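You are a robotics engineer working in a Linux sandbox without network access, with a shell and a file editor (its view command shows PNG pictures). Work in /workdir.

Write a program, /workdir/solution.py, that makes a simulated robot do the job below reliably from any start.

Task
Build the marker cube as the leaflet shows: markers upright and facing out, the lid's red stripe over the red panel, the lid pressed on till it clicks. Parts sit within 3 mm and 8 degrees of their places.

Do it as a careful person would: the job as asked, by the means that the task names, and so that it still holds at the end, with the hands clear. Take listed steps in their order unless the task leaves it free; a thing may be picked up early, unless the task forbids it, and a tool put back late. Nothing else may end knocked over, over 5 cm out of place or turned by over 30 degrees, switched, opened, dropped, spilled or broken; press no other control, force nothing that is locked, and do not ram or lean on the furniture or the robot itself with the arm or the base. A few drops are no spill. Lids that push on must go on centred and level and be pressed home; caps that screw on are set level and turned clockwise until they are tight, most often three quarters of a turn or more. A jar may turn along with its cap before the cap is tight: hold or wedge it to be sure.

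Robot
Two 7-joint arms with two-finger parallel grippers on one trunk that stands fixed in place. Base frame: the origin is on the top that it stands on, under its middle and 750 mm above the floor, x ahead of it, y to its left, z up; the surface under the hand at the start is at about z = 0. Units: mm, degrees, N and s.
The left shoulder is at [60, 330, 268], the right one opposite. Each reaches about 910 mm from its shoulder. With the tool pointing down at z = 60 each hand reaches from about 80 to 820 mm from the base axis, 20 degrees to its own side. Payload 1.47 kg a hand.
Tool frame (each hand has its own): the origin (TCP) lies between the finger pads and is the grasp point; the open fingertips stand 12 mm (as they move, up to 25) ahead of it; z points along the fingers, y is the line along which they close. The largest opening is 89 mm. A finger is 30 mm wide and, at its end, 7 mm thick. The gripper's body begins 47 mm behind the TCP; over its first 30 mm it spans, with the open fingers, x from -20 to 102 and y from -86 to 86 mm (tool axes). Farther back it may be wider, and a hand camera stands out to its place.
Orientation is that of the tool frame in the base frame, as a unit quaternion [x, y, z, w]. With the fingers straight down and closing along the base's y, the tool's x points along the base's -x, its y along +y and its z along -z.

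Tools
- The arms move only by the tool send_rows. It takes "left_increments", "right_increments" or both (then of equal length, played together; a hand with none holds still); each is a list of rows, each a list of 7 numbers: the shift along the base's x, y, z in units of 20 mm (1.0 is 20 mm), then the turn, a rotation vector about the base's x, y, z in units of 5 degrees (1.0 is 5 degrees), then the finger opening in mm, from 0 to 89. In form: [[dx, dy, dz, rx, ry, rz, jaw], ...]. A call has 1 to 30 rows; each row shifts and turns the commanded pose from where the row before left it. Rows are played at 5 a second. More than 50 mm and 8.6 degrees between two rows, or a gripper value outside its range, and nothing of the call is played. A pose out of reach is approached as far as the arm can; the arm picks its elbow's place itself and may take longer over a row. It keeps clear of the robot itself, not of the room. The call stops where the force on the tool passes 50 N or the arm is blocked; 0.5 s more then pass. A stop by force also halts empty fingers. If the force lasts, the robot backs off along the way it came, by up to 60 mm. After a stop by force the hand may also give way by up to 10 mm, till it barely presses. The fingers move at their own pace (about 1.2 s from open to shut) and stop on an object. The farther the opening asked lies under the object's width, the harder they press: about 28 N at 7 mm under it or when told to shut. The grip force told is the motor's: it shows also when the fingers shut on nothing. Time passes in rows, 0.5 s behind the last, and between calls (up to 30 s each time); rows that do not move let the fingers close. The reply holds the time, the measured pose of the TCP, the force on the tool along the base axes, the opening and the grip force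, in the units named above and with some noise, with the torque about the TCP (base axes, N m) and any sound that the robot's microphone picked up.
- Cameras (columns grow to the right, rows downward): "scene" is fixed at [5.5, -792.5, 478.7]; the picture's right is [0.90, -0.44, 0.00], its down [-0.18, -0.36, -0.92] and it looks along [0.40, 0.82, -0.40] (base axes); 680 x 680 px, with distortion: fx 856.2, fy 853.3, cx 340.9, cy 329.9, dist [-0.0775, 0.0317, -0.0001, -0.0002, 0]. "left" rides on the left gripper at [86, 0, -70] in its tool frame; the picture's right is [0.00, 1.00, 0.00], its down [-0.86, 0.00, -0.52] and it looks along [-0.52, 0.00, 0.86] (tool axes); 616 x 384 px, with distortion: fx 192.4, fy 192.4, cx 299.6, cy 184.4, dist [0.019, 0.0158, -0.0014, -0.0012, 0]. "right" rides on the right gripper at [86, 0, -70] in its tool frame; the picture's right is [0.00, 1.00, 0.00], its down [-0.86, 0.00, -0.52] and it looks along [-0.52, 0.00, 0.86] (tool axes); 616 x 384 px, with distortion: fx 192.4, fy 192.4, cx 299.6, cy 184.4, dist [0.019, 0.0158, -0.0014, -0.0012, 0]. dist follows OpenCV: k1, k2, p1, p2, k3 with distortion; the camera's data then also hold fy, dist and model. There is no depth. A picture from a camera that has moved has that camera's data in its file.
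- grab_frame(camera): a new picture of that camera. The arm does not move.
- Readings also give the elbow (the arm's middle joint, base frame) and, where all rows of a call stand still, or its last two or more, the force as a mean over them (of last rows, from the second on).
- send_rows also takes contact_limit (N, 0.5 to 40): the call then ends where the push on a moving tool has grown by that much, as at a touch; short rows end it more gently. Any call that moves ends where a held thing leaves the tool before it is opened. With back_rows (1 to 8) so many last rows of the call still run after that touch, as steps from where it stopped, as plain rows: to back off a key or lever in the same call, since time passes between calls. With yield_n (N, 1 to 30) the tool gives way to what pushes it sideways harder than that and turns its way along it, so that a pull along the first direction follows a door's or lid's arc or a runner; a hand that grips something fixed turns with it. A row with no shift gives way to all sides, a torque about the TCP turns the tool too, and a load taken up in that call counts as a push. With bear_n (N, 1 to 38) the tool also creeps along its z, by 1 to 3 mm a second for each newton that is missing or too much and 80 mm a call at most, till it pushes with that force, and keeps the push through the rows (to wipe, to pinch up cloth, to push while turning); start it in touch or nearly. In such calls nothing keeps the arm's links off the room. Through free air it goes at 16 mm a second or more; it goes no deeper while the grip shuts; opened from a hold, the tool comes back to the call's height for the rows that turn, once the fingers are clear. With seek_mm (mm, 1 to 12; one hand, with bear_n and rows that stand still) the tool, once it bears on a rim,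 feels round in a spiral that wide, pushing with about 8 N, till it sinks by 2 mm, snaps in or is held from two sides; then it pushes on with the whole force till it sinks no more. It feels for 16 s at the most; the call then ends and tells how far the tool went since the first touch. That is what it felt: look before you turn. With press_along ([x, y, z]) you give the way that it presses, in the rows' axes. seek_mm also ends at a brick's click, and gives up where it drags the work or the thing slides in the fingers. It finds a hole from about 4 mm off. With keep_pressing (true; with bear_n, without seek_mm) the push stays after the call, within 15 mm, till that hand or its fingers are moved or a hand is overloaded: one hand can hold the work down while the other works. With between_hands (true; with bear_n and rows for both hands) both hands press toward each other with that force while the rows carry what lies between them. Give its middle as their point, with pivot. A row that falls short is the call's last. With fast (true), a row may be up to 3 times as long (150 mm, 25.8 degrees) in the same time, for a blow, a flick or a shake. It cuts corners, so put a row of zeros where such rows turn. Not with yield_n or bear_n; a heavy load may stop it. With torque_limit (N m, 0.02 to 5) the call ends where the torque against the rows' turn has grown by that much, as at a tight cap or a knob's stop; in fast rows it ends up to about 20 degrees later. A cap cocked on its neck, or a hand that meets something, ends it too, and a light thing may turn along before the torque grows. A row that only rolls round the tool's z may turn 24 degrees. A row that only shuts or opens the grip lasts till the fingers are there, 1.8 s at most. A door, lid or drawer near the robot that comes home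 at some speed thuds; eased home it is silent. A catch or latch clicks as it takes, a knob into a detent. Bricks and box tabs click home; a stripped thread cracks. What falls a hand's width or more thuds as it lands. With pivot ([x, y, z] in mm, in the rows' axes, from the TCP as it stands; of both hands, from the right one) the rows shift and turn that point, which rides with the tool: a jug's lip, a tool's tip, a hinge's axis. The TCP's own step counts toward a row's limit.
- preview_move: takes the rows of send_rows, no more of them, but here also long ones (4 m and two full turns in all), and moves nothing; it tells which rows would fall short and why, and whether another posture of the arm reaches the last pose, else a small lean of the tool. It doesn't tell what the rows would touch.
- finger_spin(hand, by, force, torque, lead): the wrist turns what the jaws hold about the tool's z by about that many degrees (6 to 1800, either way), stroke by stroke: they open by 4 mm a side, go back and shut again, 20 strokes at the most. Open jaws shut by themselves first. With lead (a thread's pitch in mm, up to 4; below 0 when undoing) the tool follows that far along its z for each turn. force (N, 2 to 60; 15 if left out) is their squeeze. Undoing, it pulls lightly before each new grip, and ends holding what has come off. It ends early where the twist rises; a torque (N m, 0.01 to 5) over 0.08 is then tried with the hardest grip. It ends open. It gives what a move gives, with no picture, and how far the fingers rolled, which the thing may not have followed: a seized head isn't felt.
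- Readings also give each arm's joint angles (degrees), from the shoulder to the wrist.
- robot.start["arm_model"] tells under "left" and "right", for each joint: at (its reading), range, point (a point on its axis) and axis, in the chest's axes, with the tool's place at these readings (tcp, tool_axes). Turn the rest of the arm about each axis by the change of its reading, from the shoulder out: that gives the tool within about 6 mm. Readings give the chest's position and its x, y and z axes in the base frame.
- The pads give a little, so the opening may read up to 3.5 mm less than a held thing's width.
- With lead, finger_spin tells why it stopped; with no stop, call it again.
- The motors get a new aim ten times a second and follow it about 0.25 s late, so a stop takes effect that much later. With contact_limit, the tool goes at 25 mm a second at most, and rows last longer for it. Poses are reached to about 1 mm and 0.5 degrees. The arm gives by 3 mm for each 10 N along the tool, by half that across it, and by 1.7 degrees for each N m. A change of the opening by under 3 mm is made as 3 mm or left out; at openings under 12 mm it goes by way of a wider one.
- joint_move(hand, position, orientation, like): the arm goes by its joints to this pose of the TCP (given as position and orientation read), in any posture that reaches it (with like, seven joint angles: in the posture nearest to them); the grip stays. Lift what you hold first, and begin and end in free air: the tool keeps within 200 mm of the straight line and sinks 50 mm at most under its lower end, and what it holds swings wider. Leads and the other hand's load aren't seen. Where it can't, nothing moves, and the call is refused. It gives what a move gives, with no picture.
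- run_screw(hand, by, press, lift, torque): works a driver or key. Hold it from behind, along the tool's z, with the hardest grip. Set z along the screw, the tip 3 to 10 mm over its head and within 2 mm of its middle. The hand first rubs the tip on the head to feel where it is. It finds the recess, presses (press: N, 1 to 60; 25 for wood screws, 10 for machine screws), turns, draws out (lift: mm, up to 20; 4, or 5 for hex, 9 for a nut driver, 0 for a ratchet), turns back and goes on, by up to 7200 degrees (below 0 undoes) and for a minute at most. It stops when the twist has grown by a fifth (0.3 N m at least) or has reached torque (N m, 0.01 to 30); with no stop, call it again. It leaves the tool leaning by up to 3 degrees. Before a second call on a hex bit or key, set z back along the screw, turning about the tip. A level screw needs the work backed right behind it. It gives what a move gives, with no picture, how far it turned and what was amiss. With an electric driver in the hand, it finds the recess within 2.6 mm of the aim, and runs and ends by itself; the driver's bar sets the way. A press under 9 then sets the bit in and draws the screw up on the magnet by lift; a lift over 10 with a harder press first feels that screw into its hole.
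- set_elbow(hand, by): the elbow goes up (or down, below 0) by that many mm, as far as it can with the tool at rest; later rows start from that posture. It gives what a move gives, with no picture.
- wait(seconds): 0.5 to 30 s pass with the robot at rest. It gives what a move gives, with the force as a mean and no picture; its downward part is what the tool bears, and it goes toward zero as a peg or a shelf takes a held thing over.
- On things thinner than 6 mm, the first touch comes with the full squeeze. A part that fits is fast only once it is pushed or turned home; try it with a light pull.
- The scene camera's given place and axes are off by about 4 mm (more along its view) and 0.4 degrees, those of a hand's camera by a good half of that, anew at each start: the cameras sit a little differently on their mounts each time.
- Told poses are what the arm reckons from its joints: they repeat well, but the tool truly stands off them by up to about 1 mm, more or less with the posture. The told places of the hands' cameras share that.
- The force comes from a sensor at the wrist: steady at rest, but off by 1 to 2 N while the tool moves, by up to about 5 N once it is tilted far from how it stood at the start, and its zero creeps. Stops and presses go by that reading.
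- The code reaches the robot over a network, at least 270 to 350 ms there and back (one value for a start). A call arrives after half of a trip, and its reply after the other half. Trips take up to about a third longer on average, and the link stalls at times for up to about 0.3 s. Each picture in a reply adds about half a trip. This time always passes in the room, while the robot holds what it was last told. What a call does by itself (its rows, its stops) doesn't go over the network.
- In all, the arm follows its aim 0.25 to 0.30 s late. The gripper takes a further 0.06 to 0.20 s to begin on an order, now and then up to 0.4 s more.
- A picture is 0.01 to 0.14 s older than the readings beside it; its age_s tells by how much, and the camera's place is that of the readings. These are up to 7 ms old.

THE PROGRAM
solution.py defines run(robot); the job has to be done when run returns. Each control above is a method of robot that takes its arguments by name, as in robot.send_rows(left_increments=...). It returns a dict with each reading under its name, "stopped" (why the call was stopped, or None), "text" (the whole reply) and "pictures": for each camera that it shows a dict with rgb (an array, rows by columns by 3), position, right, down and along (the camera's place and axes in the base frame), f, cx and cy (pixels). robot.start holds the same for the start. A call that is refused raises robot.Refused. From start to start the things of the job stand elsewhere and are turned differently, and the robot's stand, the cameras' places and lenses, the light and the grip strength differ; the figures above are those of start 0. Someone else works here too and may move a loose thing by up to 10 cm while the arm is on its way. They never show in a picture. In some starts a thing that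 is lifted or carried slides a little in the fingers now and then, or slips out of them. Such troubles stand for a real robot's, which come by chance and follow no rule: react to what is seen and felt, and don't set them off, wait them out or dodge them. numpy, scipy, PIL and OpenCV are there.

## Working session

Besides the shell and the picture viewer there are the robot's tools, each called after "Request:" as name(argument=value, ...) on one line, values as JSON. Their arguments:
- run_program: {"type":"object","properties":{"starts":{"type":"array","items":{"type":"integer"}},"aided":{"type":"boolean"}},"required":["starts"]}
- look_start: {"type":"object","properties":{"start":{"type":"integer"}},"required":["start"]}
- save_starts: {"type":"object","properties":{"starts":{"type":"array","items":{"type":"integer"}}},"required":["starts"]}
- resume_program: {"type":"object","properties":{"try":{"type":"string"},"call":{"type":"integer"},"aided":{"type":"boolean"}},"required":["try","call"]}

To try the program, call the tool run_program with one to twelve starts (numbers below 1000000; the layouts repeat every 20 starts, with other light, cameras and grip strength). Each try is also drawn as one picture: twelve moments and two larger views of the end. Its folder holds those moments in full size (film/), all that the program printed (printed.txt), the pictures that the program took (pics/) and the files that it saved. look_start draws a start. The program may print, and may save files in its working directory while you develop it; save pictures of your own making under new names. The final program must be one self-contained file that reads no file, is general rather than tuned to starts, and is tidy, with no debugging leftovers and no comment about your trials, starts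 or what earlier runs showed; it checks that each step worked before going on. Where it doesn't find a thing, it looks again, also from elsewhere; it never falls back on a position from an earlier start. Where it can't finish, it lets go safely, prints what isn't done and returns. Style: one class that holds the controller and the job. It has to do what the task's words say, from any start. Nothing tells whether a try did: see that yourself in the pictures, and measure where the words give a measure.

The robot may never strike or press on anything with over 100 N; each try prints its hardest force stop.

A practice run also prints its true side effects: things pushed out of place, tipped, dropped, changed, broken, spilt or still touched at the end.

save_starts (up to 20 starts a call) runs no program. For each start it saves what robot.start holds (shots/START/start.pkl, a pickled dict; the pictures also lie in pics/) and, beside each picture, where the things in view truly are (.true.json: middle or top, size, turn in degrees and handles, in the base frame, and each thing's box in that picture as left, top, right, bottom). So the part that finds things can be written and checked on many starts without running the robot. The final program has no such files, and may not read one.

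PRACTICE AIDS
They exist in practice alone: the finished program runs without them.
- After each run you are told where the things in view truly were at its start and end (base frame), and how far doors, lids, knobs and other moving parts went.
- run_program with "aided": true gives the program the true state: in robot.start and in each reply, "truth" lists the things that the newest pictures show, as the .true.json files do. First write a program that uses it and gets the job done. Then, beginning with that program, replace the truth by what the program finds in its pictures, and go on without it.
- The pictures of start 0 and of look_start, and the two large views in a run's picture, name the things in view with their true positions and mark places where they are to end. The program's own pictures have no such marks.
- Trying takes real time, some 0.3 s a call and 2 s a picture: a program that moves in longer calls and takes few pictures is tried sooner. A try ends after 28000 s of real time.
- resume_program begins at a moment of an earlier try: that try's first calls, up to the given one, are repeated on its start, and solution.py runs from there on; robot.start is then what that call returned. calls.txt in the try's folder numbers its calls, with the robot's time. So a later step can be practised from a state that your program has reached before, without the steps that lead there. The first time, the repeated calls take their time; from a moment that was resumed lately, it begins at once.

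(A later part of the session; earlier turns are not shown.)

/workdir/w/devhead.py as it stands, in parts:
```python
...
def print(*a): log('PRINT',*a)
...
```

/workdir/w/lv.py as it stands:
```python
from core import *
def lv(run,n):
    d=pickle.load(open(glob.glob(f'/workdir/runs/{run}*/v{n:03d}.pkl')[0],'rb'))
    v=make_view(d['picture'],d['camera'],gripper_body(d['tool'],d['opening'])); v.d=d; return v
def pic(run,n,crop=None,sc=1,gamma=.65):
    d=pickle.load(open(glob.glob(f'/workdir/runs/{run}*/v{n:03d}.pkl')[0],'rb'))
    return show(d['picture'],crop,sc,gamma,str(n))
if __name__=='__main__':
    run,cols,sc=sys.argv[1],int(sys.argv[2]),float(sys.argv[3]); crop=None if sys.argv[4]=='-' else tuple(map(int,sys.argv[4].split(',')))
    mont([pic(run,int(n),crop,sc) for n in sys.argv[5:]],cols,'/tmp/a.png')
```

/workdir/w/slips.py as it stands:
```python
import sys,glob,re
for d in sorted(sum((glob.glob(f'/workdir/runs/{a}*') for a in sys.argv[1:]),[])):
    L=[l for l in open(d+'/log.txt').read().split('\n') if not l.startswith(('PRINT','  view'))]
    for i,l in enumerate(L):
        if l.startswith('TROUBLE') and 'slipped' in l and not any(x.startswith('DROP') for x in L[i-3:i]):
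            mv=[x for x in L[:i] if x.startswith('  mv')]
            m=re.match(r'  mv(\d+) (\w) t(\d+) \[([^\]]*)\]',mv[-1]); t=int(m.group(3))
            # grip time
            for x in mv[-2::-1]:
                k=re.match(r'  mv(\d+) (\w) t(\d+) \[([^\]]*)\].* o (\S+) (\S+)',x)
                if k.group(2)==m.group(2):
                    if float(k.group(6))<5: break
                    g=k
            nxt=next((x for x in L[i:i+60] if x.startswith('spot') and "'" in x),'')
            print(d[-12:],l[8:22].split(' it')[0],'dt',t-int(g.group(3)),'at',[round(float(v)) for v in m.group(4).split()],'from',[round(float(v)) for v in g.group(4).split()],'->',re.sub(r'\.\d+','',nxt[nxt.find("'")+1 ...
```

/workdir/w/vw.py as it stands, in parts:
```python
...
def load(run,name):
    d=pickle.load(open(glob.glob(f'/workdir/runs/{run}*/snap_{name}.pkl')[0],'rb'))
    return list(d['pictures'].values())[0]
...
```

Request:
run_program(starts=[341,343,351,345,349,355,359], aided=true)

```text
start 341: the program ran to its end; ended at 1346 s after 685 calls; force stops 0; side effects: none; picture: runs/027_start341/film.png
truly, at the start (base frame, mm): cube base middle [283.0, -71.0, 51.0], turned 93.0 degrees; brass weight middle [354.0, 236.0, 28.0], turned -71.0 degrees; brass weight middle [319.0, 295.0, 28.0], turned -126.0 degrees; steel weight middle [226.0, 175.0, 28.0], turned -67.0 degrees; corner post middle [400.0, 374.0, 48.0], turned -90.0 degrees; corner post middle [400.0, 318.0, 48.0], turned -90.0 degrees; corner post middle [400.0, 262.0, 48.0], turned -90.0 degrees; corner post middle [400.0, 206.0, 48.0], turned -90.0 degrees; red marker panel middle [370.0, -358.0, 45.0], turned -90.0 degrees; blue marker panel middle [260.0, -358.0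, 45.0], turned -90.0 degrees; green marker panel middle [425.0, -358.0, 45.0], turned -90.0 degrees; yellow marker panel middle [315.0, -358.0, 45.0], turned -90.0 degrees; cube lid middle [308.0, -215.0, 19.0], turned -19.0 degrees; leaflet middle [575.0, 0.0, 133.0], turned -90.0 degrees; violet test lamp middle [486.0, -536.0, 42.0], turned 142.0 degrees; kitting board middle [340.0, 290.0, 10.0], turned -90.0 degrees
truly, at the end (base frame, mm): cube base middle [283.0, -71.0, 51.0], turned 93.0 degrees; brass weight middle [353.0, 236.0, 28.0], turned -71.0 degrees; brass weight middle [319.0, 295.0, 28.0], turned -126.0 degrees; steel weight middle [226.0, 175.0, 28.0], turned -67.0 degrees; corner post middle [240.0, -119.0, 54.0], turned -87.0 degrees; corner post middle [331.0, -114.0, 54.0], turned -87.0 degrees; corner post middle [327.0, -22.0, 54.0], turned -86.0 degrees; corner post middle [234.0, -27.0, 54.0], turned -84.0 degrees; red marker panel middle [329.0, -68.0, 56.0], turned 93.0 degrees; blue marker panel middle [281.0, -24.0, 56.0], turned -177.0 degrees; green marker panel middle [237.0, -73.0, 56.0], turned -87.0 degrees; yellow marker panel middle [286.0, -116.0, 56.0], turned 3.0 degrees; cube lid middle [292.0, -200.0, 19.0], turned -83.0 degrees; grey lead middle [126.0, -644.0, 11.0]; test lamp switch middle [467.0, -561.0, 30.0], turned to 7.0 degrees (shut -7.0, open 7.0); table scale middle [330.0, 725.0, 9.0], turned -90.0 degrees
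truly, parts that move: test lamp switch turns from -7 (shut) to 7 (open) degrees: 7 at the start, 7 to 7 on the way, 7 at the end; table scale tare button slides from 0 (shut) to 2 (open) mm: -0 at the start, -0 to -0 on the way, -0 at the end; tracker power switch turns from -7 (shut) to 7 (open) degrees: -7 at the start, -7 to -7 on the way, -7 at the end

start 343: the program ran to its end; ended at 1791 s after 923 calls; force stops 0; side effects: none; picture: runs/027_start343/film.png
truly, at the start (base frame, mm): cube base middle [320.0, 174.0, 51.0], turned -82.0 degrees; brass weight middle [373.0, 306.0, 20.0], turned -104.0 degrees; brass weight middle [324.0, 586.0, 11.0], turned -176.0 degrees; steel weight middle [214.0, 394.0, 28.0], turned 132.0 degrees; corner post middle [350.0, 524.0, 48.0], turned -90.0 degrees; corner post middle [350.0, 468.0, 48.0], turned -90.0 degrees; corner post middle [350.0, 412.0, 48.0], turned -90.0 degrees; corner post middle [350.0, 356.0, 48.0], turned -90.0 degrees; red marker panel middle [320.0, -208.0, 45.0], turned -90.0 degrees; blue marker panel middle [210.0, -208.0, 45.0], turned -90.0 degrees; green marker panel middle [375.0, -208.0, 45.0], turned -90.0 degrees; yellow marker panel middle [265.0, -208.0, 45.0], turned -90.0 degrees; cube lid middle [301.0, -5.0, 17.0], turned -117.0 degrees; leaflet middle [525.0, 150.0, 133.0], turned -90.0 degrees; small white box middle [481.0, 551.0, 34.0], turned -90.0 degrees; kitting board middle [290.0, 440.0, 10.0], turned -90.0 degrees
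truly, at the end (base frame, mm): cube base middle [321.0, 168.0, 51.0], turned -85.0 degrees; brass weight middle [374.0, 309.0, 20.0], turned -110.0 degrees; brass weight middle [324.0, 586.0, 11.0], turned -176.0 degrees; steel weight middle [214.0, 394.0, 28.0], turned 132.0 degrees; corner post middle [363.0, 217.0, 54.0], turned 5.0 degrees; corner post middle [271.0, 210.0, 54.0], turned -85.0 degrees; corner post middle [279.0, 119.0, 54.0], turned -86.0 degrees; corner post middle [370.0, 126.0, 54.0], turned -175.0 degrees; red marker panel middle [274.0, 164.0, 56.0], turned -85.0 degrees; blue marker panel middle [324.0, 122.0, 56.0], turned 5.0 degrees; green marker panel middle [366.0, 172.0, 56.0], turned 94.0 degrees; yellow marker panel middle [317.0, 214.0, 56.0], turned -176.0 degrees; cube lid middle [335.0, 264.0, 51.0], turned -85.0 degrees; kitting board middle [290.0, 440.0, 10.0], turned -90.0 degrees; tracker power switch middle [445.0, -550.0, 51.0], turned to -7.0 degrees (shut -7.0, open 7.0); log key middle [445.0, -600.0, 48.0], slid to -0.0 (shut 0.0, open 5.0)
truly, parts that move: tracker power switch turns from -7 (shut) to 7 (open) degrees: -7 at the start, -7 to -7 on the way, -7 at the end; log key slides from 0 (shut) to 5 (open) mm: -0 at the start, -0 to -0 on the way, -0 at the end; test lamp switch turns from -7 (shut) to 7 (open) degrees: 7 at the start, 7 to 7 on the way, 7 at the end; table scale tare button slides from 0 (shut) to 2 (open) mm: -0 at the start, -0 to -0 on the way, -0 at the end

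start 351: the program ran to its end; ended at 686 s after 370 calls; force stops 0; side effects: none; picture: runs/027_start351/film.png
truly, at the start (base frame, mm): cube base middle [335.0, -38.0, 51.0], turned 92.0 degrees; brass weight middle [285.0, 412.0, 28.0], turned 127.0 degrees; brass weight middle [443.0, 299.0, 28.0], turned 18.0 degrees; steel weight middle [267.0, 287.0, 28.0], turned -108.0 degrees; corner post middle [392.0, 391.0, 48.0], turned -90.0 degrees; corner post middle [393.0, 335.0, 48.0], turned -90.0 degrees; corner post middle [393.0, 279.0, 48.0], turned -90.0 degrees; corner post middle [393.0, 223.0, 48.0], turned -90.0 degrees; red marker panel middle [370.0, -358.0, 45.0], turned -90.0 degrees; blue marker panel middle [260.0, -358.0, 45.0], turned -90.0 degrees; green marker panel middle [425.0, -358.0, 45.0], turned -90.0 degrees; yellow marker panel middle [315.0, -358.0, 45.0], turned -90.0 degrees; cube lid middle [311.0, -199.0, 19.0], turned 100.0 degrees; leaflet middle [575.0, 0.0, 133.0], turned -90.0 degrees; kitting board middle [333.0, 307.0, 10.0], turned -90.0 degrees; small white box middle [531.0, 401.0, 34.0], turned -90.0 degrees
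truly, at the end (base frame, mm): cube base middle [336.0, -38.0, 51.0], turned 93.0 degrees; brass weight middle [285.0, 412.0, 28.0], turned 127.0 degrees; brass weight middle [443.0, 299.0, 28.0], turned 18.0 degrees; steel weight middle [267.0, 287.0, 28.0], turned -108.0 degrees; corner post middle [288.0, 6.0, 54.0], turned -178.0 degrees; corner post middle [384.0, -82.0, 54.0], turned -88.0 degrees; corner post middle [292.0, -86.0, 54.0], turned -88.0 degrees; corner post middle [380.0, 10.0, 54.0], turned -87.0 degrees; blue marker panel middle [335.0, 7.0, 56.0], turned -177.0 degrees; green marker panel middle [290.0, -40.0, 56.0], turned -88.0 degrees; yellow marker panel middle [338.0, -84.0, 56.0], turned 3.0 degrees; cube lid middle [336.0, -38.0, 105.0], turned 93.0 degrees; grey lead middle [126.0, -644.0, 11.0]; test lamp switch middle [467.0, -561.0, 30.0], turned to 7.0 degrees (shut -7.0, open 7.0); violet test lamp middle [486.0, -536.0, 42.0], turned 142.0 degrees; grey plug middle [28.0, -620.0, 15.0], turned -90.0 degrees
truly, parts that move: test lamp switch turns from -7 (shut) to 7 (open) degrees: 7 at the start, 7 to 7 on the way, 7 at the end; table scale tare button slides from 0 (shut) to 2 (open) mm: -0 at the start, -0 to -0 on the way, -0 at the end

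start 345: the program ran to its end; ended at 1210 s after 649 calls; force stops 0; side effects: none; picture: runs/027_start345/film.png
truly, at the start (base frame, mm): cube base middle [344.0, 57.0, 51.0], turned -55.0 degrees; brass weight middle [336.0, 234.0, 28.0], turned 142.0 degrees; brass weight middle [341.0, 431.0, 28.0], turned -99.0 degrees; steel weight middle [172.0, 239.0, 20.0], turned 103.0 degrees; corner post middle [400.0, 424.0, 48.0], turned -90.0 degrees; corner post middle [400.0, 368.0, 48.0], turned -90.0 degrees; corner post middle [400.0, 312.0, 48.0], turned -90.0 degrees; corner post middle [400.0, 256.0, 48.0], turned -90.0 degrees; red marker panel middle [371.0, -316.0, 45.0], turned -88.0 degrees; blue marker panel middle [262.0, -320.0, 45.0], turned -88.0 degrees; green marker panel middle [426.0, -314.0, 45.0], turned -88.0 degrees; yellow marker panel middle [316.0, -318.0, 45.0], turned -88.0 degrees; cube lid middle [392.0, -114.0, 17.0], turned 96.0 degrees; kitting board middle [340.0, 340.0, 10.0], turned -90.0 degrees; kitting board middle [339.0, -249.0, 11.0], turned -88.0 degrees; small white box middle [531.0, 451.0, 34.0], turned -90.0 degrees
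truly, at the end (base frame, mm): cube base middle [344.0, 57.0, 51.0], turned -55.0 degrees; brass weight middle [336.0, 234.0, 28.0], turned 142.0 degrees; brass weight middle [341.0, 431.0, 28.0], turned -99.0 degrees; steel weight middle [172.0, 239.0, 20.0], turned 103.0 degrees; corner post middle [409.0, 47.0, 54.0], turned -145.0 degrees; corner post middle [280.0, 68.0, 54.0], turned -146.0 degrees; corner post middle [355.0, 121.0, 54.0], turned -56.0 degrees; corner post middle [333.0, -7.0, 54.0], turned -144.0 degrees; red marker panel middle [307.0, 31.0, 56.0], turned -54.0 degrees; blue marker panel middle [372.0, 20.0, 56.0], turned 35.0 degrees; green marker panel middle [381.0, 83.0, 56.0], turned 126.0 degrees; yellow marker panel middle [318.0, 95.0, 56.0], turned -145.0 degrees; cube lid middle [373.0, -19.0, 55.0], turned 37.0 degrees; grey lead middle [126.0, -594.0, 11.0]; test lamp switch middle [467.0, -511.0, 30.0], turned to 7.0 degrees (shut -7.0, open 7.0); yellow lead middle [125.0, -688.0, 11.0]
truly, parts that move: table scale tare button slides from 0 (shut) to 2 (open) mm: -0 at the start, -0 to -0 on the way, -0 at the end; test lamp switch turns from -7 (shut) to 7 (open) degrees: 7 at the start, 7 to 7 on the way, 7 at the end

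start 349: the program ran to its end; ended at 1191 s after 622 calls; force stops 0; side effects: none; picture: runs/027_start349/film.png
truly, at the start (base frame, mm): cube base middle [313.0, -95.0, 51.0], turned 179.0 degrees; brass weight middle [438.0, 266.0, 28.0], turned -48.0 degrees; brass weight middle [377.0, 393.0, 11.0], turned -2.0 degrees; steel weight middle [181.0, 137.0, 11.0], turned -90.0 degrees; corner post middle [400.0, 324.0, 48.0], turned -90.0 degrees; corner post middle [400.0, 268.0, 48.0], turned -90.0 degrees; corner post middle [400.0, 212.0, 48.0], turned -90.0 degrees; corner post middle [400.0, 156.0, 48.0], turned -90.0 degrees; red marker panel middle [370.0, -408.0, 45.0], turned -90.0 degrees; blue marker panel middle [260.0, -408.0, 45.0], turned -90.0 degrees; green marker panel middle [425.0, -408.0, 45.0], turned -90.0 degrees; yellow marker panel middle [315.0, -408.0, 45.0], turned -90.0 degrees; cube lid middle [298.0, -277.0, 19.0], turned 41.0 degrees; leaflet middle [575.0, -50.0, 133.0], turned -90.0 degrees; kitting board middle [340.0, -340.0, 11.0], turned -90.0 degrees; kitting board middle [340.0, 240.0, 10.0], turned -90.0 degrees
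truly, at the end (base frame, mm): cube base middle [319.0, -104.0, 51.0], turned 171.0 degrees; brass weight middle [437.0, 266.0, 28.0], turned -48.0 degrees; brass weight middle [377.0, 393.0, 11.0], turned -2.0 degrees; steel weight middle [181.0, 137.0, 11.0], turned -90.0 degrees; corner post middle [281.0, -52.0, 54.0], turned -99.0 degrees; corner post middle [372.0, -66.0, 54.0], turned -8.0 degrees; corner post middle [358.0, -157.0, 54.0], turned -99.0 degrees; corner post middle [267.0, -143.0, 54.0], turned -99.0 degrees; blue marker panel middle [274.0, -98.0, 56.0], turned -99.0 degrees; yellow marker panel middle [364.0, -111.0, 56.0], turned 81.0 degrees; cube lid middle [319.0, -104.0, 105.0], turned 171.0 degrees; table scale middle [330.0, 675.0, 9.0], turned -90.0 degrees; test lamp switch middle [467.0, -611.0, 30.0], turned to 7.0 degrees (shut -7.0, open 7.0); grey lead middle [126.0, -694.0, 11.0]; kitting board middle [340.0, -340.0, 11.0], turned -90.0 degrees; violet test lamp middle [486.0, -586.0, 42.0], turned 142.0 degrees
truly, parts that move: test lamp switch turns from -7 (shut) to 7 (open) degrees: 7 at the start, 7 to 7 on the way, 7 at the end; table scale tare button slides from 0 (shut) to 2 (open) mm: -0 at the start, -0 to -0 on the way, -0 at the end; mailer box lid turns from 0 (shut) to 125 (open) degrees: -0 at the start, -0 to -0 on the way, -0 at the end

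start 355: the program ran to its end; ended at 1287 s after 676 calls; force stops 0; side effects: none; picture: runs/027_start355/film.png
truly, at the start (base frame, mm): cube base middle [324.0, 52.0, 51.0], turned 27.0 degrees; brass weight middle [289.0, 357.0, 28.0], turned -156.0 degrees; brass weight middle [285.0, 449.0, 28.0], turned 165.0 degrees; steel weight middle [157.0, 264.0, 20.0], turned -123.0 degrees; corner post middle [400.0, 424.0, 48.0], turned -90.0 degrees; corner post middle [400.0, 368.0, 48.0], turned -90.0 degrees; corner post middle [400.0, 312.0, 48.0], turned -90.0 degrees; corner post middle [400.0, 256.0, 48.0], turned -90.0 degrees; red marker panel middle [370.0, -308.0, 45.0], turned -90.0 degrees; blue marker panel middle [260.0, -308.0, 45.0], turned -90.0 degrees; green marker panel middle [425.0, -308.0, 45.0], turned -90.0 degrees; yellow marker panel middle [315.0, -308.0, 45.0], turned -90.0 degrees; cube lid middle [354.0, -128.0, 19.0], turned 98.0 degrees; leaflet middle [575.0, 50.0, 133.0], turned -90.0 degrees; kitting board middle [340.0, -240.0, 11.0], turned -90.0 degrees; kitting board middle [340.0, 340.0, 10.0], turned -90.0 degrees
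truly, at the end (base frame, mm): cube base middle [382.0, 56.0, 51.0], turned 32.0 degrees; brass weight middle [289.0, 357.0, 28.0], turned -156.0 degrees; brass weight middle [285.0, 449.0, 28.0], turned 165.0 degrees; steel weight middle [157.0, 264.0, 20.0], turned -123.0 degrees; corner post middle [396.0, 120.0, 54.0], turned -147.0 degrees; corner post middle [367.0, -8.0, 54.0], turned -59.0 degrees; corner post middle [319.0, 70.0, 54.0], turned -58.0 degrees; corner post middle [446.0, 41.0, 54.0], turned -64.0 degrees; red marker panel middle [406.0, 17.0, 56.0], turned 33.0 degrees; blue marker panel middle [421.0, 81.0, 56.0], turned 122.0 degrees; green marker panel middle [357.0, 94.0, 56.0], turned -148.0 degrees; yellow marker panel middle [343.0, 32.0, 56.0], turned -58.0 degrees; cube lid middle [479.0, 113.0, 41.0], turned -166.0 degrees; grey lead middle [126.0, -594.0, 11.0]; test lamp switch middle [467.0, -511.0, 30.0], turned to 7.0 degrees (shut -7.0, open 7.0); yellow lead middle [125.0, -688.0, 11.0]
truly, parts that move: table scale tare button slides from 0 (shut) to 2 (open) mm: -0 at the start, -0 to -0 on the way, -0 at the end; test lamp switch turns from -7 (shut) to 7 (open) degrees: 7 at the start, 7 to 7 on the way, 7 at the end; tracker power switch turns from -7 (shut) to 7 (open) degrees: -7 at the start, -7 to -7 on the way, -7 at the end; mailer box lid turns from 0 (shut) to 125 (open) degrees: -0 at the start, -0 to -0 on the way, -0 at the end

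start 359: the program ran to its end; ended at 565 s after 312 calls; force stops 0; side effects: none; picture: runs/027_start359/film.png
truly, at the start (base frame, mm): cube base middle [314.0, -26.0, 51.0], turned 94.0 degrees; brass weight middle [310.0, 249.0, 28.0], turned -164.0 degrees; brass weight middle [267.0, 361.0, 28.0], turned 89.0 degrees; steel weight middle [197.0, 196.0, 28.0], turned -16.0 degrees; corner post middle [348.0, 391.0, 48.0], turned -90.0 degrees; corner post middle [348.0, 335.0, 48.0], turned -90.0 degrees; corner post middle [348.0, 279.0, 48.0], turned -90.0 degrees; corner post middle [348.0, 223.0, 48.0], turned -90.0 degrees; red marker panel middle [320.0, -358.0, 45.0], turned -90.0 degrees; blue marker panel middle [210.0, -358.0, 45.0], turned -90.0 degrees; green marker panel middle [375.0, -358.0, 45.0], turned -90.0 degrees; yellow marker panel middle [265.0, -358.0, 45.0], turned -90.0 degrees; cube lid middle [256.0, -231.0, 19.0], turned 116.0 degrees; leaflet middle [525.0, 0.0, 133.0], turned -90.0 degrees; kitting board middle [290.0, -290.0, 11.0], turned -90.0 degrees; kitting board middle [288.0, 307.0, 10.0], turned -90.0 degrees
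truly, at the end (base frame, mm): cube base middle [314.0, -26.0, 51.0], turned 94.0 degrees; brass weight middle [310.0, 249.0, 28.0], turned -164.0 degrees; brass weight middle [267.0, 361.0, 28.0], turned 89.0 degrees; corner post middle [264.0, 17.0, 54.0], turned -176.0 degrees; corner post middle [271.0, -75.0, 54.0], turned -87.0 degrees; corner post middle [363.0, -69.0, 54.0], turned -88.0 degrees; corner post middle [357.0, 23.0, 54.0], turned -85.0 degrees; green marker panel middle [268.0, -29.0, 56.0], turned -86.0 degrees; yellow marker panel middle [318.0, -72.0, 56.0], turned 4.0 degrees; cube lid middle [314.0, -26.0, 105.0], turned 94.0 degrees; test lamp switch middle [417.0, -561.0, 30.0], turned to 7.0 degrees (shut -7.0, open 7.0); violet test lamp middle [436.0, -536.0, 42.0], turned 142.0 degrees; table scale middle [280.0, 725.0, 9.0], turned -90.0 degrees; tracker power switch middle [445.0, -700.0, 51.0], turned to -7.0 degrees (shut -7.0, open 7.0); grey lead middle [76.0, -644.0, 11.0]; small white box middle [481.0, 401.0, 34.0], turned -90.0 degrees
truly, parts that move: test lamp switch turns from -7 (shut) to 7 (open) degrees: 7 at the start, 7 to 7 on the way, 7 at the end; table scale tare button slides from 0 (shut) to 2 (open) mm: -0 at the start, -0 to -0 on the way, -0 at the end; tracker power switch turns from -7 (shut) to 7 (open) degrees: -7 at the start, -7 to -7 on the way, -7 at the end; mailer box lid turns from 0 (shut) to 125 (open) degrees: -0 at the start, -0 to -0 on the way, -0 at the end
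```

```bash
cd /workdir; cp w/final_025.py solution.py; python w/sum.py 027 | cut -c1-260; for s in 343 345 355 349; do echo == $s; grep -n "DROP lid" -A400 runs/027_start$s/log.txt | grep -v "  mv\|  view\|PRINT" | cut -c1-200 | head -24; done
```

```text
027_start341 c685 v169  co
  DROP corner post [317. 160. 205.] None c123 v27 corner post SLIP >(251 130 10 y142 t82), 0.79 co#4 co co ye gr bl re
  DROP lid [ 287. -135.  161.] None c358 v70 lid SLIP [no lid ] [no lid ]
   c393 v81 lid the lid is nowhere to be seen [no lid ] [no lid ]
   c428 v92 lid the lid is nowhere to be seen [no lid ] [no lid ]
   c464 v103 lid the lid is nowhere to be seen [no lid ] [no lid ]
   c500 v114 lid the lid is nowhere to be seen [no lid ] [no lid ]
   c536 v125 lid the lid is nowhere to be seen [no lid ] [no lid ]
   c572 v136 lid the lid is nowhere to be seen [no lid ] [no lid ]
   c610 v147 lid the lid is nowhere to be seen [no lid ] [no lid ]
   c646 v158 lid the lid is nowhere to be seen [no lid ] [no lid ]
   c682 v169 lid the lid is nowhere to be seen => Stopped: the lid could not be put in. Not in place: lid.
027_start343 c923 v213  co co(q0.71/0.12/0.1/140)
   c127 v30 corner post it is not seen in its seat co(q0.63/0.08/0.1/451) >(274 285 9 y54 t90), 0.83
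   c151 v35 ASIDE corner post s-35/90/0
   c200 v40 corner post SLIP >(353 280 0 y7 t0), 0.87 co co co
  DROP yellow panel [ 262. -103.  199.] thud c292 v60 yellow panel SLIP >(255 -167 8 y-90 t39), 0.93 >(208 -208 6 y-89 t4), 0.92
   c323 v68 ASIDE yellow panel s50/0/0 >(304 -401 0 y132 t90), 0.98
   c346 v72 yellow panel the fingers met something on their way to it
   c352 v73 yellow panel the fingers met something on their way to it
   c360 v74 yellow panel the fingers met something on their way to it
   c369 v75 yellow panel the fingers met something on their way to it
   c381 v77 ASIDE yellow panel s0/270/0 >(317 -370 5 y29 t74), 0.98
   c415 v82 yellow panel SLIP >(243 -281 12 y99 t89), 0.98 UPRIGHT 0 0.97 1.0
   c447 v89 yellow panel it is upside down UPRIGHT 0 1.0 0.96 ye gr#2 bl re
  DROP lid [320. 170. 154.] None c600 v114 lid SLIP [no lid ] [no lid ]
   c635 v125 lid the lid is nowhere to be seen [no lid ] [no lid ]
   c671 v136 lid the lid is nowhere to be seen [no lid ] [no lid ]
   c706 v147 lid the lid is nowhere to be seen [no lid ] [no lid ]
   c742 v158 lid the lid is nowhere to be seen [no lid ] [no lid ]
   c778 v169 lid the lid is nowhere to be seen [no lid ] [no lid ]
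   c813 v180 lid the lid is nowhere to be seen [no lid ] [no lid ]
   c850 v191 lid the lid is nowhere to be seen [no lid ] [no lid ]
   c885 v202 lid the lid is nowhere to be seen [no lid ] [no lid ]
   c920 v213 lid the lid is nowhere to be seen => Stopped: the lid could not be put in. Not in place: lid.
027_start345 c649 v166  co
  DROP corner post [346. 220. 205.] thud c123 v27 corner post SLIP >(383 281 8 y7 t0), 0.8 co co co ye gr bl re
  DROP lid [396.  28. 166.] None c329 v67 lid SLIP >(529 -102 46 y-87 t65), 0.42 [no lid ]
   c364 v78 lid it lies so that it can't be gripped [no lid ] [no lid ]
   c401 v89 lid the lid is nowhere to be seen [no lid ] [no lid ]
   c435 v100 lid the lid is nowhere to be seen [no lid ] [no lid ]
   c471 v111 lid the lid is nowhere to be seen [no lid ] [no lid ]
   c506 v122 lid the lid is nowhere to be seen [no lid ] [no lid ]
   c542 v133 lid the lid is nowhere to be seen [no lid ] [no lid ]
   c577 v144 lid the lid is nowhere to be seen [no lid ] [no lid ]
   c612 v155 lid the lid is nowhere to be seen [no lid ] [no lid ]
   c646 v166 lid the lid is nowhere to be seen => Stopped: the lid could not be put in. Not in place: lid.
027_start349 c622 v125 
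  DROP corner post [368.  45. 205.] thud c99 v22 corner post SLIP >(387 91 9 y30 t90), 0.78
   c123 v28 corner post SLIP >(269 146 20 y-0 t98), 0.83 co
   c204 v43 corner post it does not go in co#2(q0.57/0.44/0.38/156)
   c216 v46 corner post it is not seen in its seat co(q0.64/0.53/0.64/443) >(358 -138 19 y-4 t7), 0.72 co(q0.82/0.54/0.96/147)
  DROP corner post [356. 194. 206.] thud c267 v56 corner post SLIP >(377 256 8 y80 t0), 0.9 co co ye gr
  DROP blue panel [ 263. -243.  199.] None c389 v81 blue panel SLIP [no blue] >(174 -74 2 y93 t90), 0.92 UPRIGHT 0 1.0 0.88 bl
  DROP red panel [ 307. -198.  198.] thud c505 v103 red panel SLIP >(341 -287 20 y-124 t97), 0.93 UPRIGHT 180 1.0 1.0 re
  DROP lid [ 333. -212.  161.] thud c580 v117 lid SLIP >(324 -228 7 y79 t0), 0.83 li => The marker cube is built.
027_start351 c370 v73  co
  DROP corner post [357. 179. 205.] thud c120 v27 corner post SLIP >(300 154 11 y123 t83), 0.76 co co co ye gr bl re(q0.59/0.96/0.0/0) li => The marker cube is built.
027_start355 c676 v171  [cal 0.2] co co(q0.82/0.53/0.95/136) co#2 co ye gr bl re
  DROP lid [382.  57. 152.] None c352 v72 lid SLIP [no lid ] [no lid ]
   c390 v83 lid the lid is nowhere to be seen [no lid ] [no lid ]
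   c424 v94 lid the lid is nowhere to be seen [no lid ] [no lid ]
   c459 v105 lid the lid is nowhere to be seen [no lid ] [no lid ]
   c496 v116 lid the lid is nowhere to be seen [no lid ] [no lid ]
   c531 v127 lid the lid is nowhere to be seen [no lid ] [no lid ]
   c565 v138 lid the lid is nowhere to be seen [no lid ] [no lid ]
   c605 v149 lid the lid is nowhere to be seen [no lid ] [no lid ]
   c639 v160 lid the lid is nowhere to be seen [no lid ] [no lid ]
   c673 v171 lid the lid is nowhere to be seen => Stopped: the lid could not be put in. Not in place: lid.
027_start359 c312 v65  co co co co ye gr bl re#2 li => The marker cube is built.
== 343
893:DROP lid [320. 170. 154.] None
896-TROUBLE lid it slipped out of the fingers
897-==== lid
907-spot lid None
935-spot lid None
937-TROUBLE lid the lid is nowhere to be seen
938-==== lid
949-spot lid None
976-spot lid None
978-TROUBLE lid the lid is nowhere to be seen
979-==== lid
989-spot lid None
1016-spot lid None
1018-TROUBLE lid the lid is nowhere to be seen
1019-==== lid
1029-spot lid None
1057-spot lid None
1059-TROUBLE lid the lid is nowhere to be seen
1060-==== lid
1071-spot lid None
1098-spot lid None
1100-TROUBLE lid the lid is nowhere to be seen
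1101-==== lid
1111-spot lid None
== 345
503:DROP lid [396.  28. 166.] None
506-TROUBLE lid it slipped out of the fingers
507-==== lid
516-spot lid ('(529.87 -102.57 46.45 y-87.0 t65.1)', 0.42)
545-spot lid None
547-TROUBLE lid it lies so that it can't be gripped
548-==== lid
560-spot lid None
587-spot lid None
589-TROUBLE lid the lid is nowhere to be seen
590-==== lid
599-spot lid None
626-spot lid None
628-TROUBLE lid the lid is nowhere to be seen
629-==== lid
639-spot lid None
667-spot lid None
669-TROUBLE lid the lid is nowhere to be seen
670-==== lid
681-spot lid None
707-spot lid None
709-TROUBLE lid the lid is nowhere to be seen
710-==== lid
719-spot lid None
== 355
520:DROP lid [382.  57. 152.] None
523-TROUBLE lid it slipped out of the fingers
524-==== lid
537-spot lid None
565-spot lid None
567-TROUBLE lid the lid is nowhere to be seen
568-==== lid
577-spot lid None
604-spot lid None
606-TROUBLE lid the lid is nowhere to be seen
607-==== lid
617-spot lid None
644-spot lid None
646-TROUBLE lid the lid is nowhere to be seen
647-==== lid
657-spot lid None
686-spot lid None
688-TROUBLE lid the lid is nowhere to be seen
689-==== lid
698-spot lid None
726-spot lid None
728-TROUBLE lid the lid is nowhere to be seen
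729-==== lid
738-spot lid None
== 349
835:DROP lid [ 333. -212.  161.] thud
838-TROUBLE lid it slipped out of the fingers
839-==== lid
848-spot lid ('(324.17 -228.83 7.86 y79.4 t0.0)', 0.83)
849-plans [(1.4, 'l', 79, 0), (2.8, 'r', -101, 0), (3.3, 'r', 79, 0), (6.6, 'r', -101, '-20/0/0')]
850-room lid 50
851-plans [(1.4, 'l', 79, 0), (2.8, 'r', -101, 0), (3.3, 'r', 79, 0), (6.6, 'r', -101, '-20/0/0')]
861-sight lid (325.18 -229.87 8.00 y79.4 t0.0) moved [ 1.  -1.   0.1 -0.  -0.   0.1] q 0.83 1.0 270
862-plans [(1.4, 'l', 79, 0), (6.8, 'l', -101, 0), (7.2, 'l', 79, '-20/0/0'), (15.2, 'l', -101, '20/0/0')]
866-sight lid (325.05 -229.80 8.48 y79.4 t0.0) moved [-0.1  0.1  0.5  0.   0.   0. ] q 0.72 1.0 495
876-load [-0.8   0.29  0.    0.11 -0.2   0.05] slide 1 0.71 0.68 0.89 240
877-sight base (319.79 -105.58 -0.06 y171.3 t0.0) moved [-0.6 -0.5 -0.1  0.  -0.   0.1] q 0.62 0.83 535
880-load [-0.88  0.28 -0.04  0.16 -0.19  0.12] slide 0 0.91 0.91 0.99 237
881-sight base (319.78 -105.23 0.84 y171.3 t0.0) moved [-0.   0.3  0.9 -0.  -0.  -0. ] q 0.62 0.82 937
884-INSERT lid [0 0] height 0.75 [-0.25  0.48]
890-check lid whole 0.7 [-0.  -0.2  0.3  0.   0.   0.1] part 0.81 0.97 269 [-0.14  0.08 -0.31  0.22 -0.21 -0.12]
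```

```bash
cd /workdir/w; cat > /tmp/t.py <<'E'
import pickle,glob
for s,n in ((341,71),(343,115),(345,68),(355,73)):
    for k in range(n,n+3):
        d=pickle.load(open(f'/workdir/runs/027_start{s}/v{k:03d}.pkl','rb'))
        print(s,k,[(t['centre'],t['yaw'],t['tilt']) for t in d['truth'] if t['name']=='cube lid'])
E
python /tmp/t.py; for s in "341 71 72 73" "343 115 116 117" "345 68 69 70" "355 73 74 75"; do set -- $s; python lv.py 027_start$1 3 0.75 - $2 $3 $4; cp /tmp/a.png /tmp/b_$1.png; done; python -c "
import cv2,numpy as np
cv2.imwrite('/tmp/a.png',np.vstack([cv2.imread(f'/tmp/b_{s}.png') for s in (341,343,345,355)]))"; python slips.py 01 02 | cut -c1-170
```

```text
341 71 [([292.0, -200.0, 19.0], -83.0, 180)]
341 72 [([292.0, -200.0, 19.0], -83.0, 180)]
341 73 [([292.0, -200.0, 19.0], -83.0, 180)]
343 115 [([335.0, 264.0, 51.0], -85.0, 54)]
343 116 [([335.0, 264.0, 51.0], -85.0, 54)]
343 117 [([335.0, 264.0, 51.0], -85.0, 54)]
345 68 [([373.0, -19.0, 55.0], 37.0, 71)]
345 69 [([373.0, -19.0, 55.0], 37.0, 71)]
345 70 [([373.0, -19.0, 55.0], 37.0, 71)]
355 73 [([479.0, 113.0, 41.0], -166.0, 129)]
355 74 [([479.0, 113.0, 41.0], -166.0, 129)]
355 75 [([479.0, 113.0, 41.0], -166.0, 129)]
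015_start203 steel weight i dt 4 at [269, 266, 181] from [220, 390, 60] -> (124 284 -0 y2 t0)
015_start219 brass weight i dt 6 at [335, 72, 180] from [268, 362, 60] -> (291 144 -0 y3 t0)
018_start223 brass weight i dt 25 at [300, 189, 173] from [271, -36, 197] -> (365 57 10 y101 t90)
018_start227 brass weight i dt 2 at [251, 251, 80] from [251, 252, 60] -> (252 251 7 y0 t0)
018_start229 brass weight i dt 9 at [282, 150, 179] from [377, 385, 29] -> (285 168 0 y-4 t0)
018_start233 brass weight i dt -40 at [440, 370, 88] from [377, 385, 29] -> (441 369 0 y-6 t0)
018_start233 steel weight i dt 1 at [222, 187, 50] from [222, 187, 31] -> (221 202 10 y4 t90)
018_start233 steel weight i dt 7 at [238, 81, 167] from [223, 189, 31] -> (138 77 10 y109 t90)
019_start242 brass weight i dt 14 at [381, -69, 80] from [437, 236, 60] -> (326 284 7 y-3 t0)
019_start242 corner post dt 8 at [296, 157, 186] from [411, 363, 36] -> (276 227 17 y35 t90)
019_start242 red panel dt 3 at [382, -151, 148] from [383, -152, 21] -> (387 -108 1 y177 t82)
019_start246 red panel dt 64 at [227, 185, 201] from [267, -53, 208] -> 
019_start246 red panel dt 36 at [394, 128, 193] from [320, -258, 78] -> (321 122 14 y-147 t2)
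019_start246 lid dt 161 at [317, 391, 267] from [316, -74, 41] -> (318 158 0 y123 t0)
019_start246 lid dt 83 at [311, 308, 220] from [261, 383, 40] -> (318 157 0 y124 t0)
019_start251 brass weight i dt 4 at [286, 412, 180] from [286, 413, 59] -> (280 404 7 y-2 t0)
019_start251 corner post dt 5 at [321, 178, 205] from [393, 391, 85] -> (332 209 7 y40 t0)
021_start281 yellow panel i dt 4 at [315, -358, 198] from [315, -358, 78] -> (283 -431 7 y-125 t90)
021_start282 corner post dt 8 at [420, 56, 204] from [376, 311, 84] -> (412 91 -0 y-3 t0)
021_start282 lid dt 3 at [332, -224, 160] from [332, -224, 40] -> (332 -221 8 y83 t0)
021_start290 lid dt 6 at [385, -94, 167] from [390, -115, 40] -> (388 -116 7 y-167 t6)
021_start295 corner post dt 6 at [312, 172, 206] from [400, 424, 85] -> (311 174 -0 y29 t0)
021_start295 blue panel dt 6 at [301, -207, 198] from [259, -308, 79] -> (290 -236 12 y-34 t84)
021_start296 corner post dt 6 at [382, 332, 204] from [399, 424, 84] -> (282 338 16 y34 t90)
021_start296 red panel dt 4 at [386, -218, 156] from [387, -218, 36] -> (338 -231 10 y-45 t70)
022_start316 brass weight i dt 11 at [353, 82, 171] from [451, 370, 60] -> (357 79 21 y-3 t0)
022_start316 red panel dt 28 at [402, 23, 192] from [370, -309, 79] -> (442 117 17 y-8 t89)
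022_start316 red panel dt 343 at [310, -386, 247] from [270, -54, 210] -> (337 -544 0 y-31 t0)
022_start318 corner post dt 4 at [391, 335, 155] from [392, 334, 26] -> (362 316 16 y111 t90)
022_start319 yellow panel i dt 3 at [265, -358, 199] from [265, -358, 78] -> (274 -370 9 y-89 t39)
023_start337 corner post dt 5 at [408, 160, 206] from [400, 262, 85] -> (404 226 7 y-4 t0)
023_start337 corner post dt 9 at [291, -22, 204] from [401, 374, 85] -> (303 22 -0 y59 t0)
024_start344 green panel dt 3 at [425, -308, 199] from [425, -308, 79] -> (395 -289 88 y87 t155)
024_start348 blue panel dt 4 at [259, -308, 198] from [260, -308, 78] -> (166 -310 0 y84 t79)Traceback (most recent call last):
  File "/workdir/w/slips.py", line 3, in <module>
    L=[l for l in open(d+'/log.txt').read().split('\n') if not l.startswith(('PRINT','  view'))]
                  ~~~~^^^^^^^^^^^^^^
FileNotFoundError: [Errno 2] No such file or directory: '/workdir/runs/025_start400/log.txt'
```

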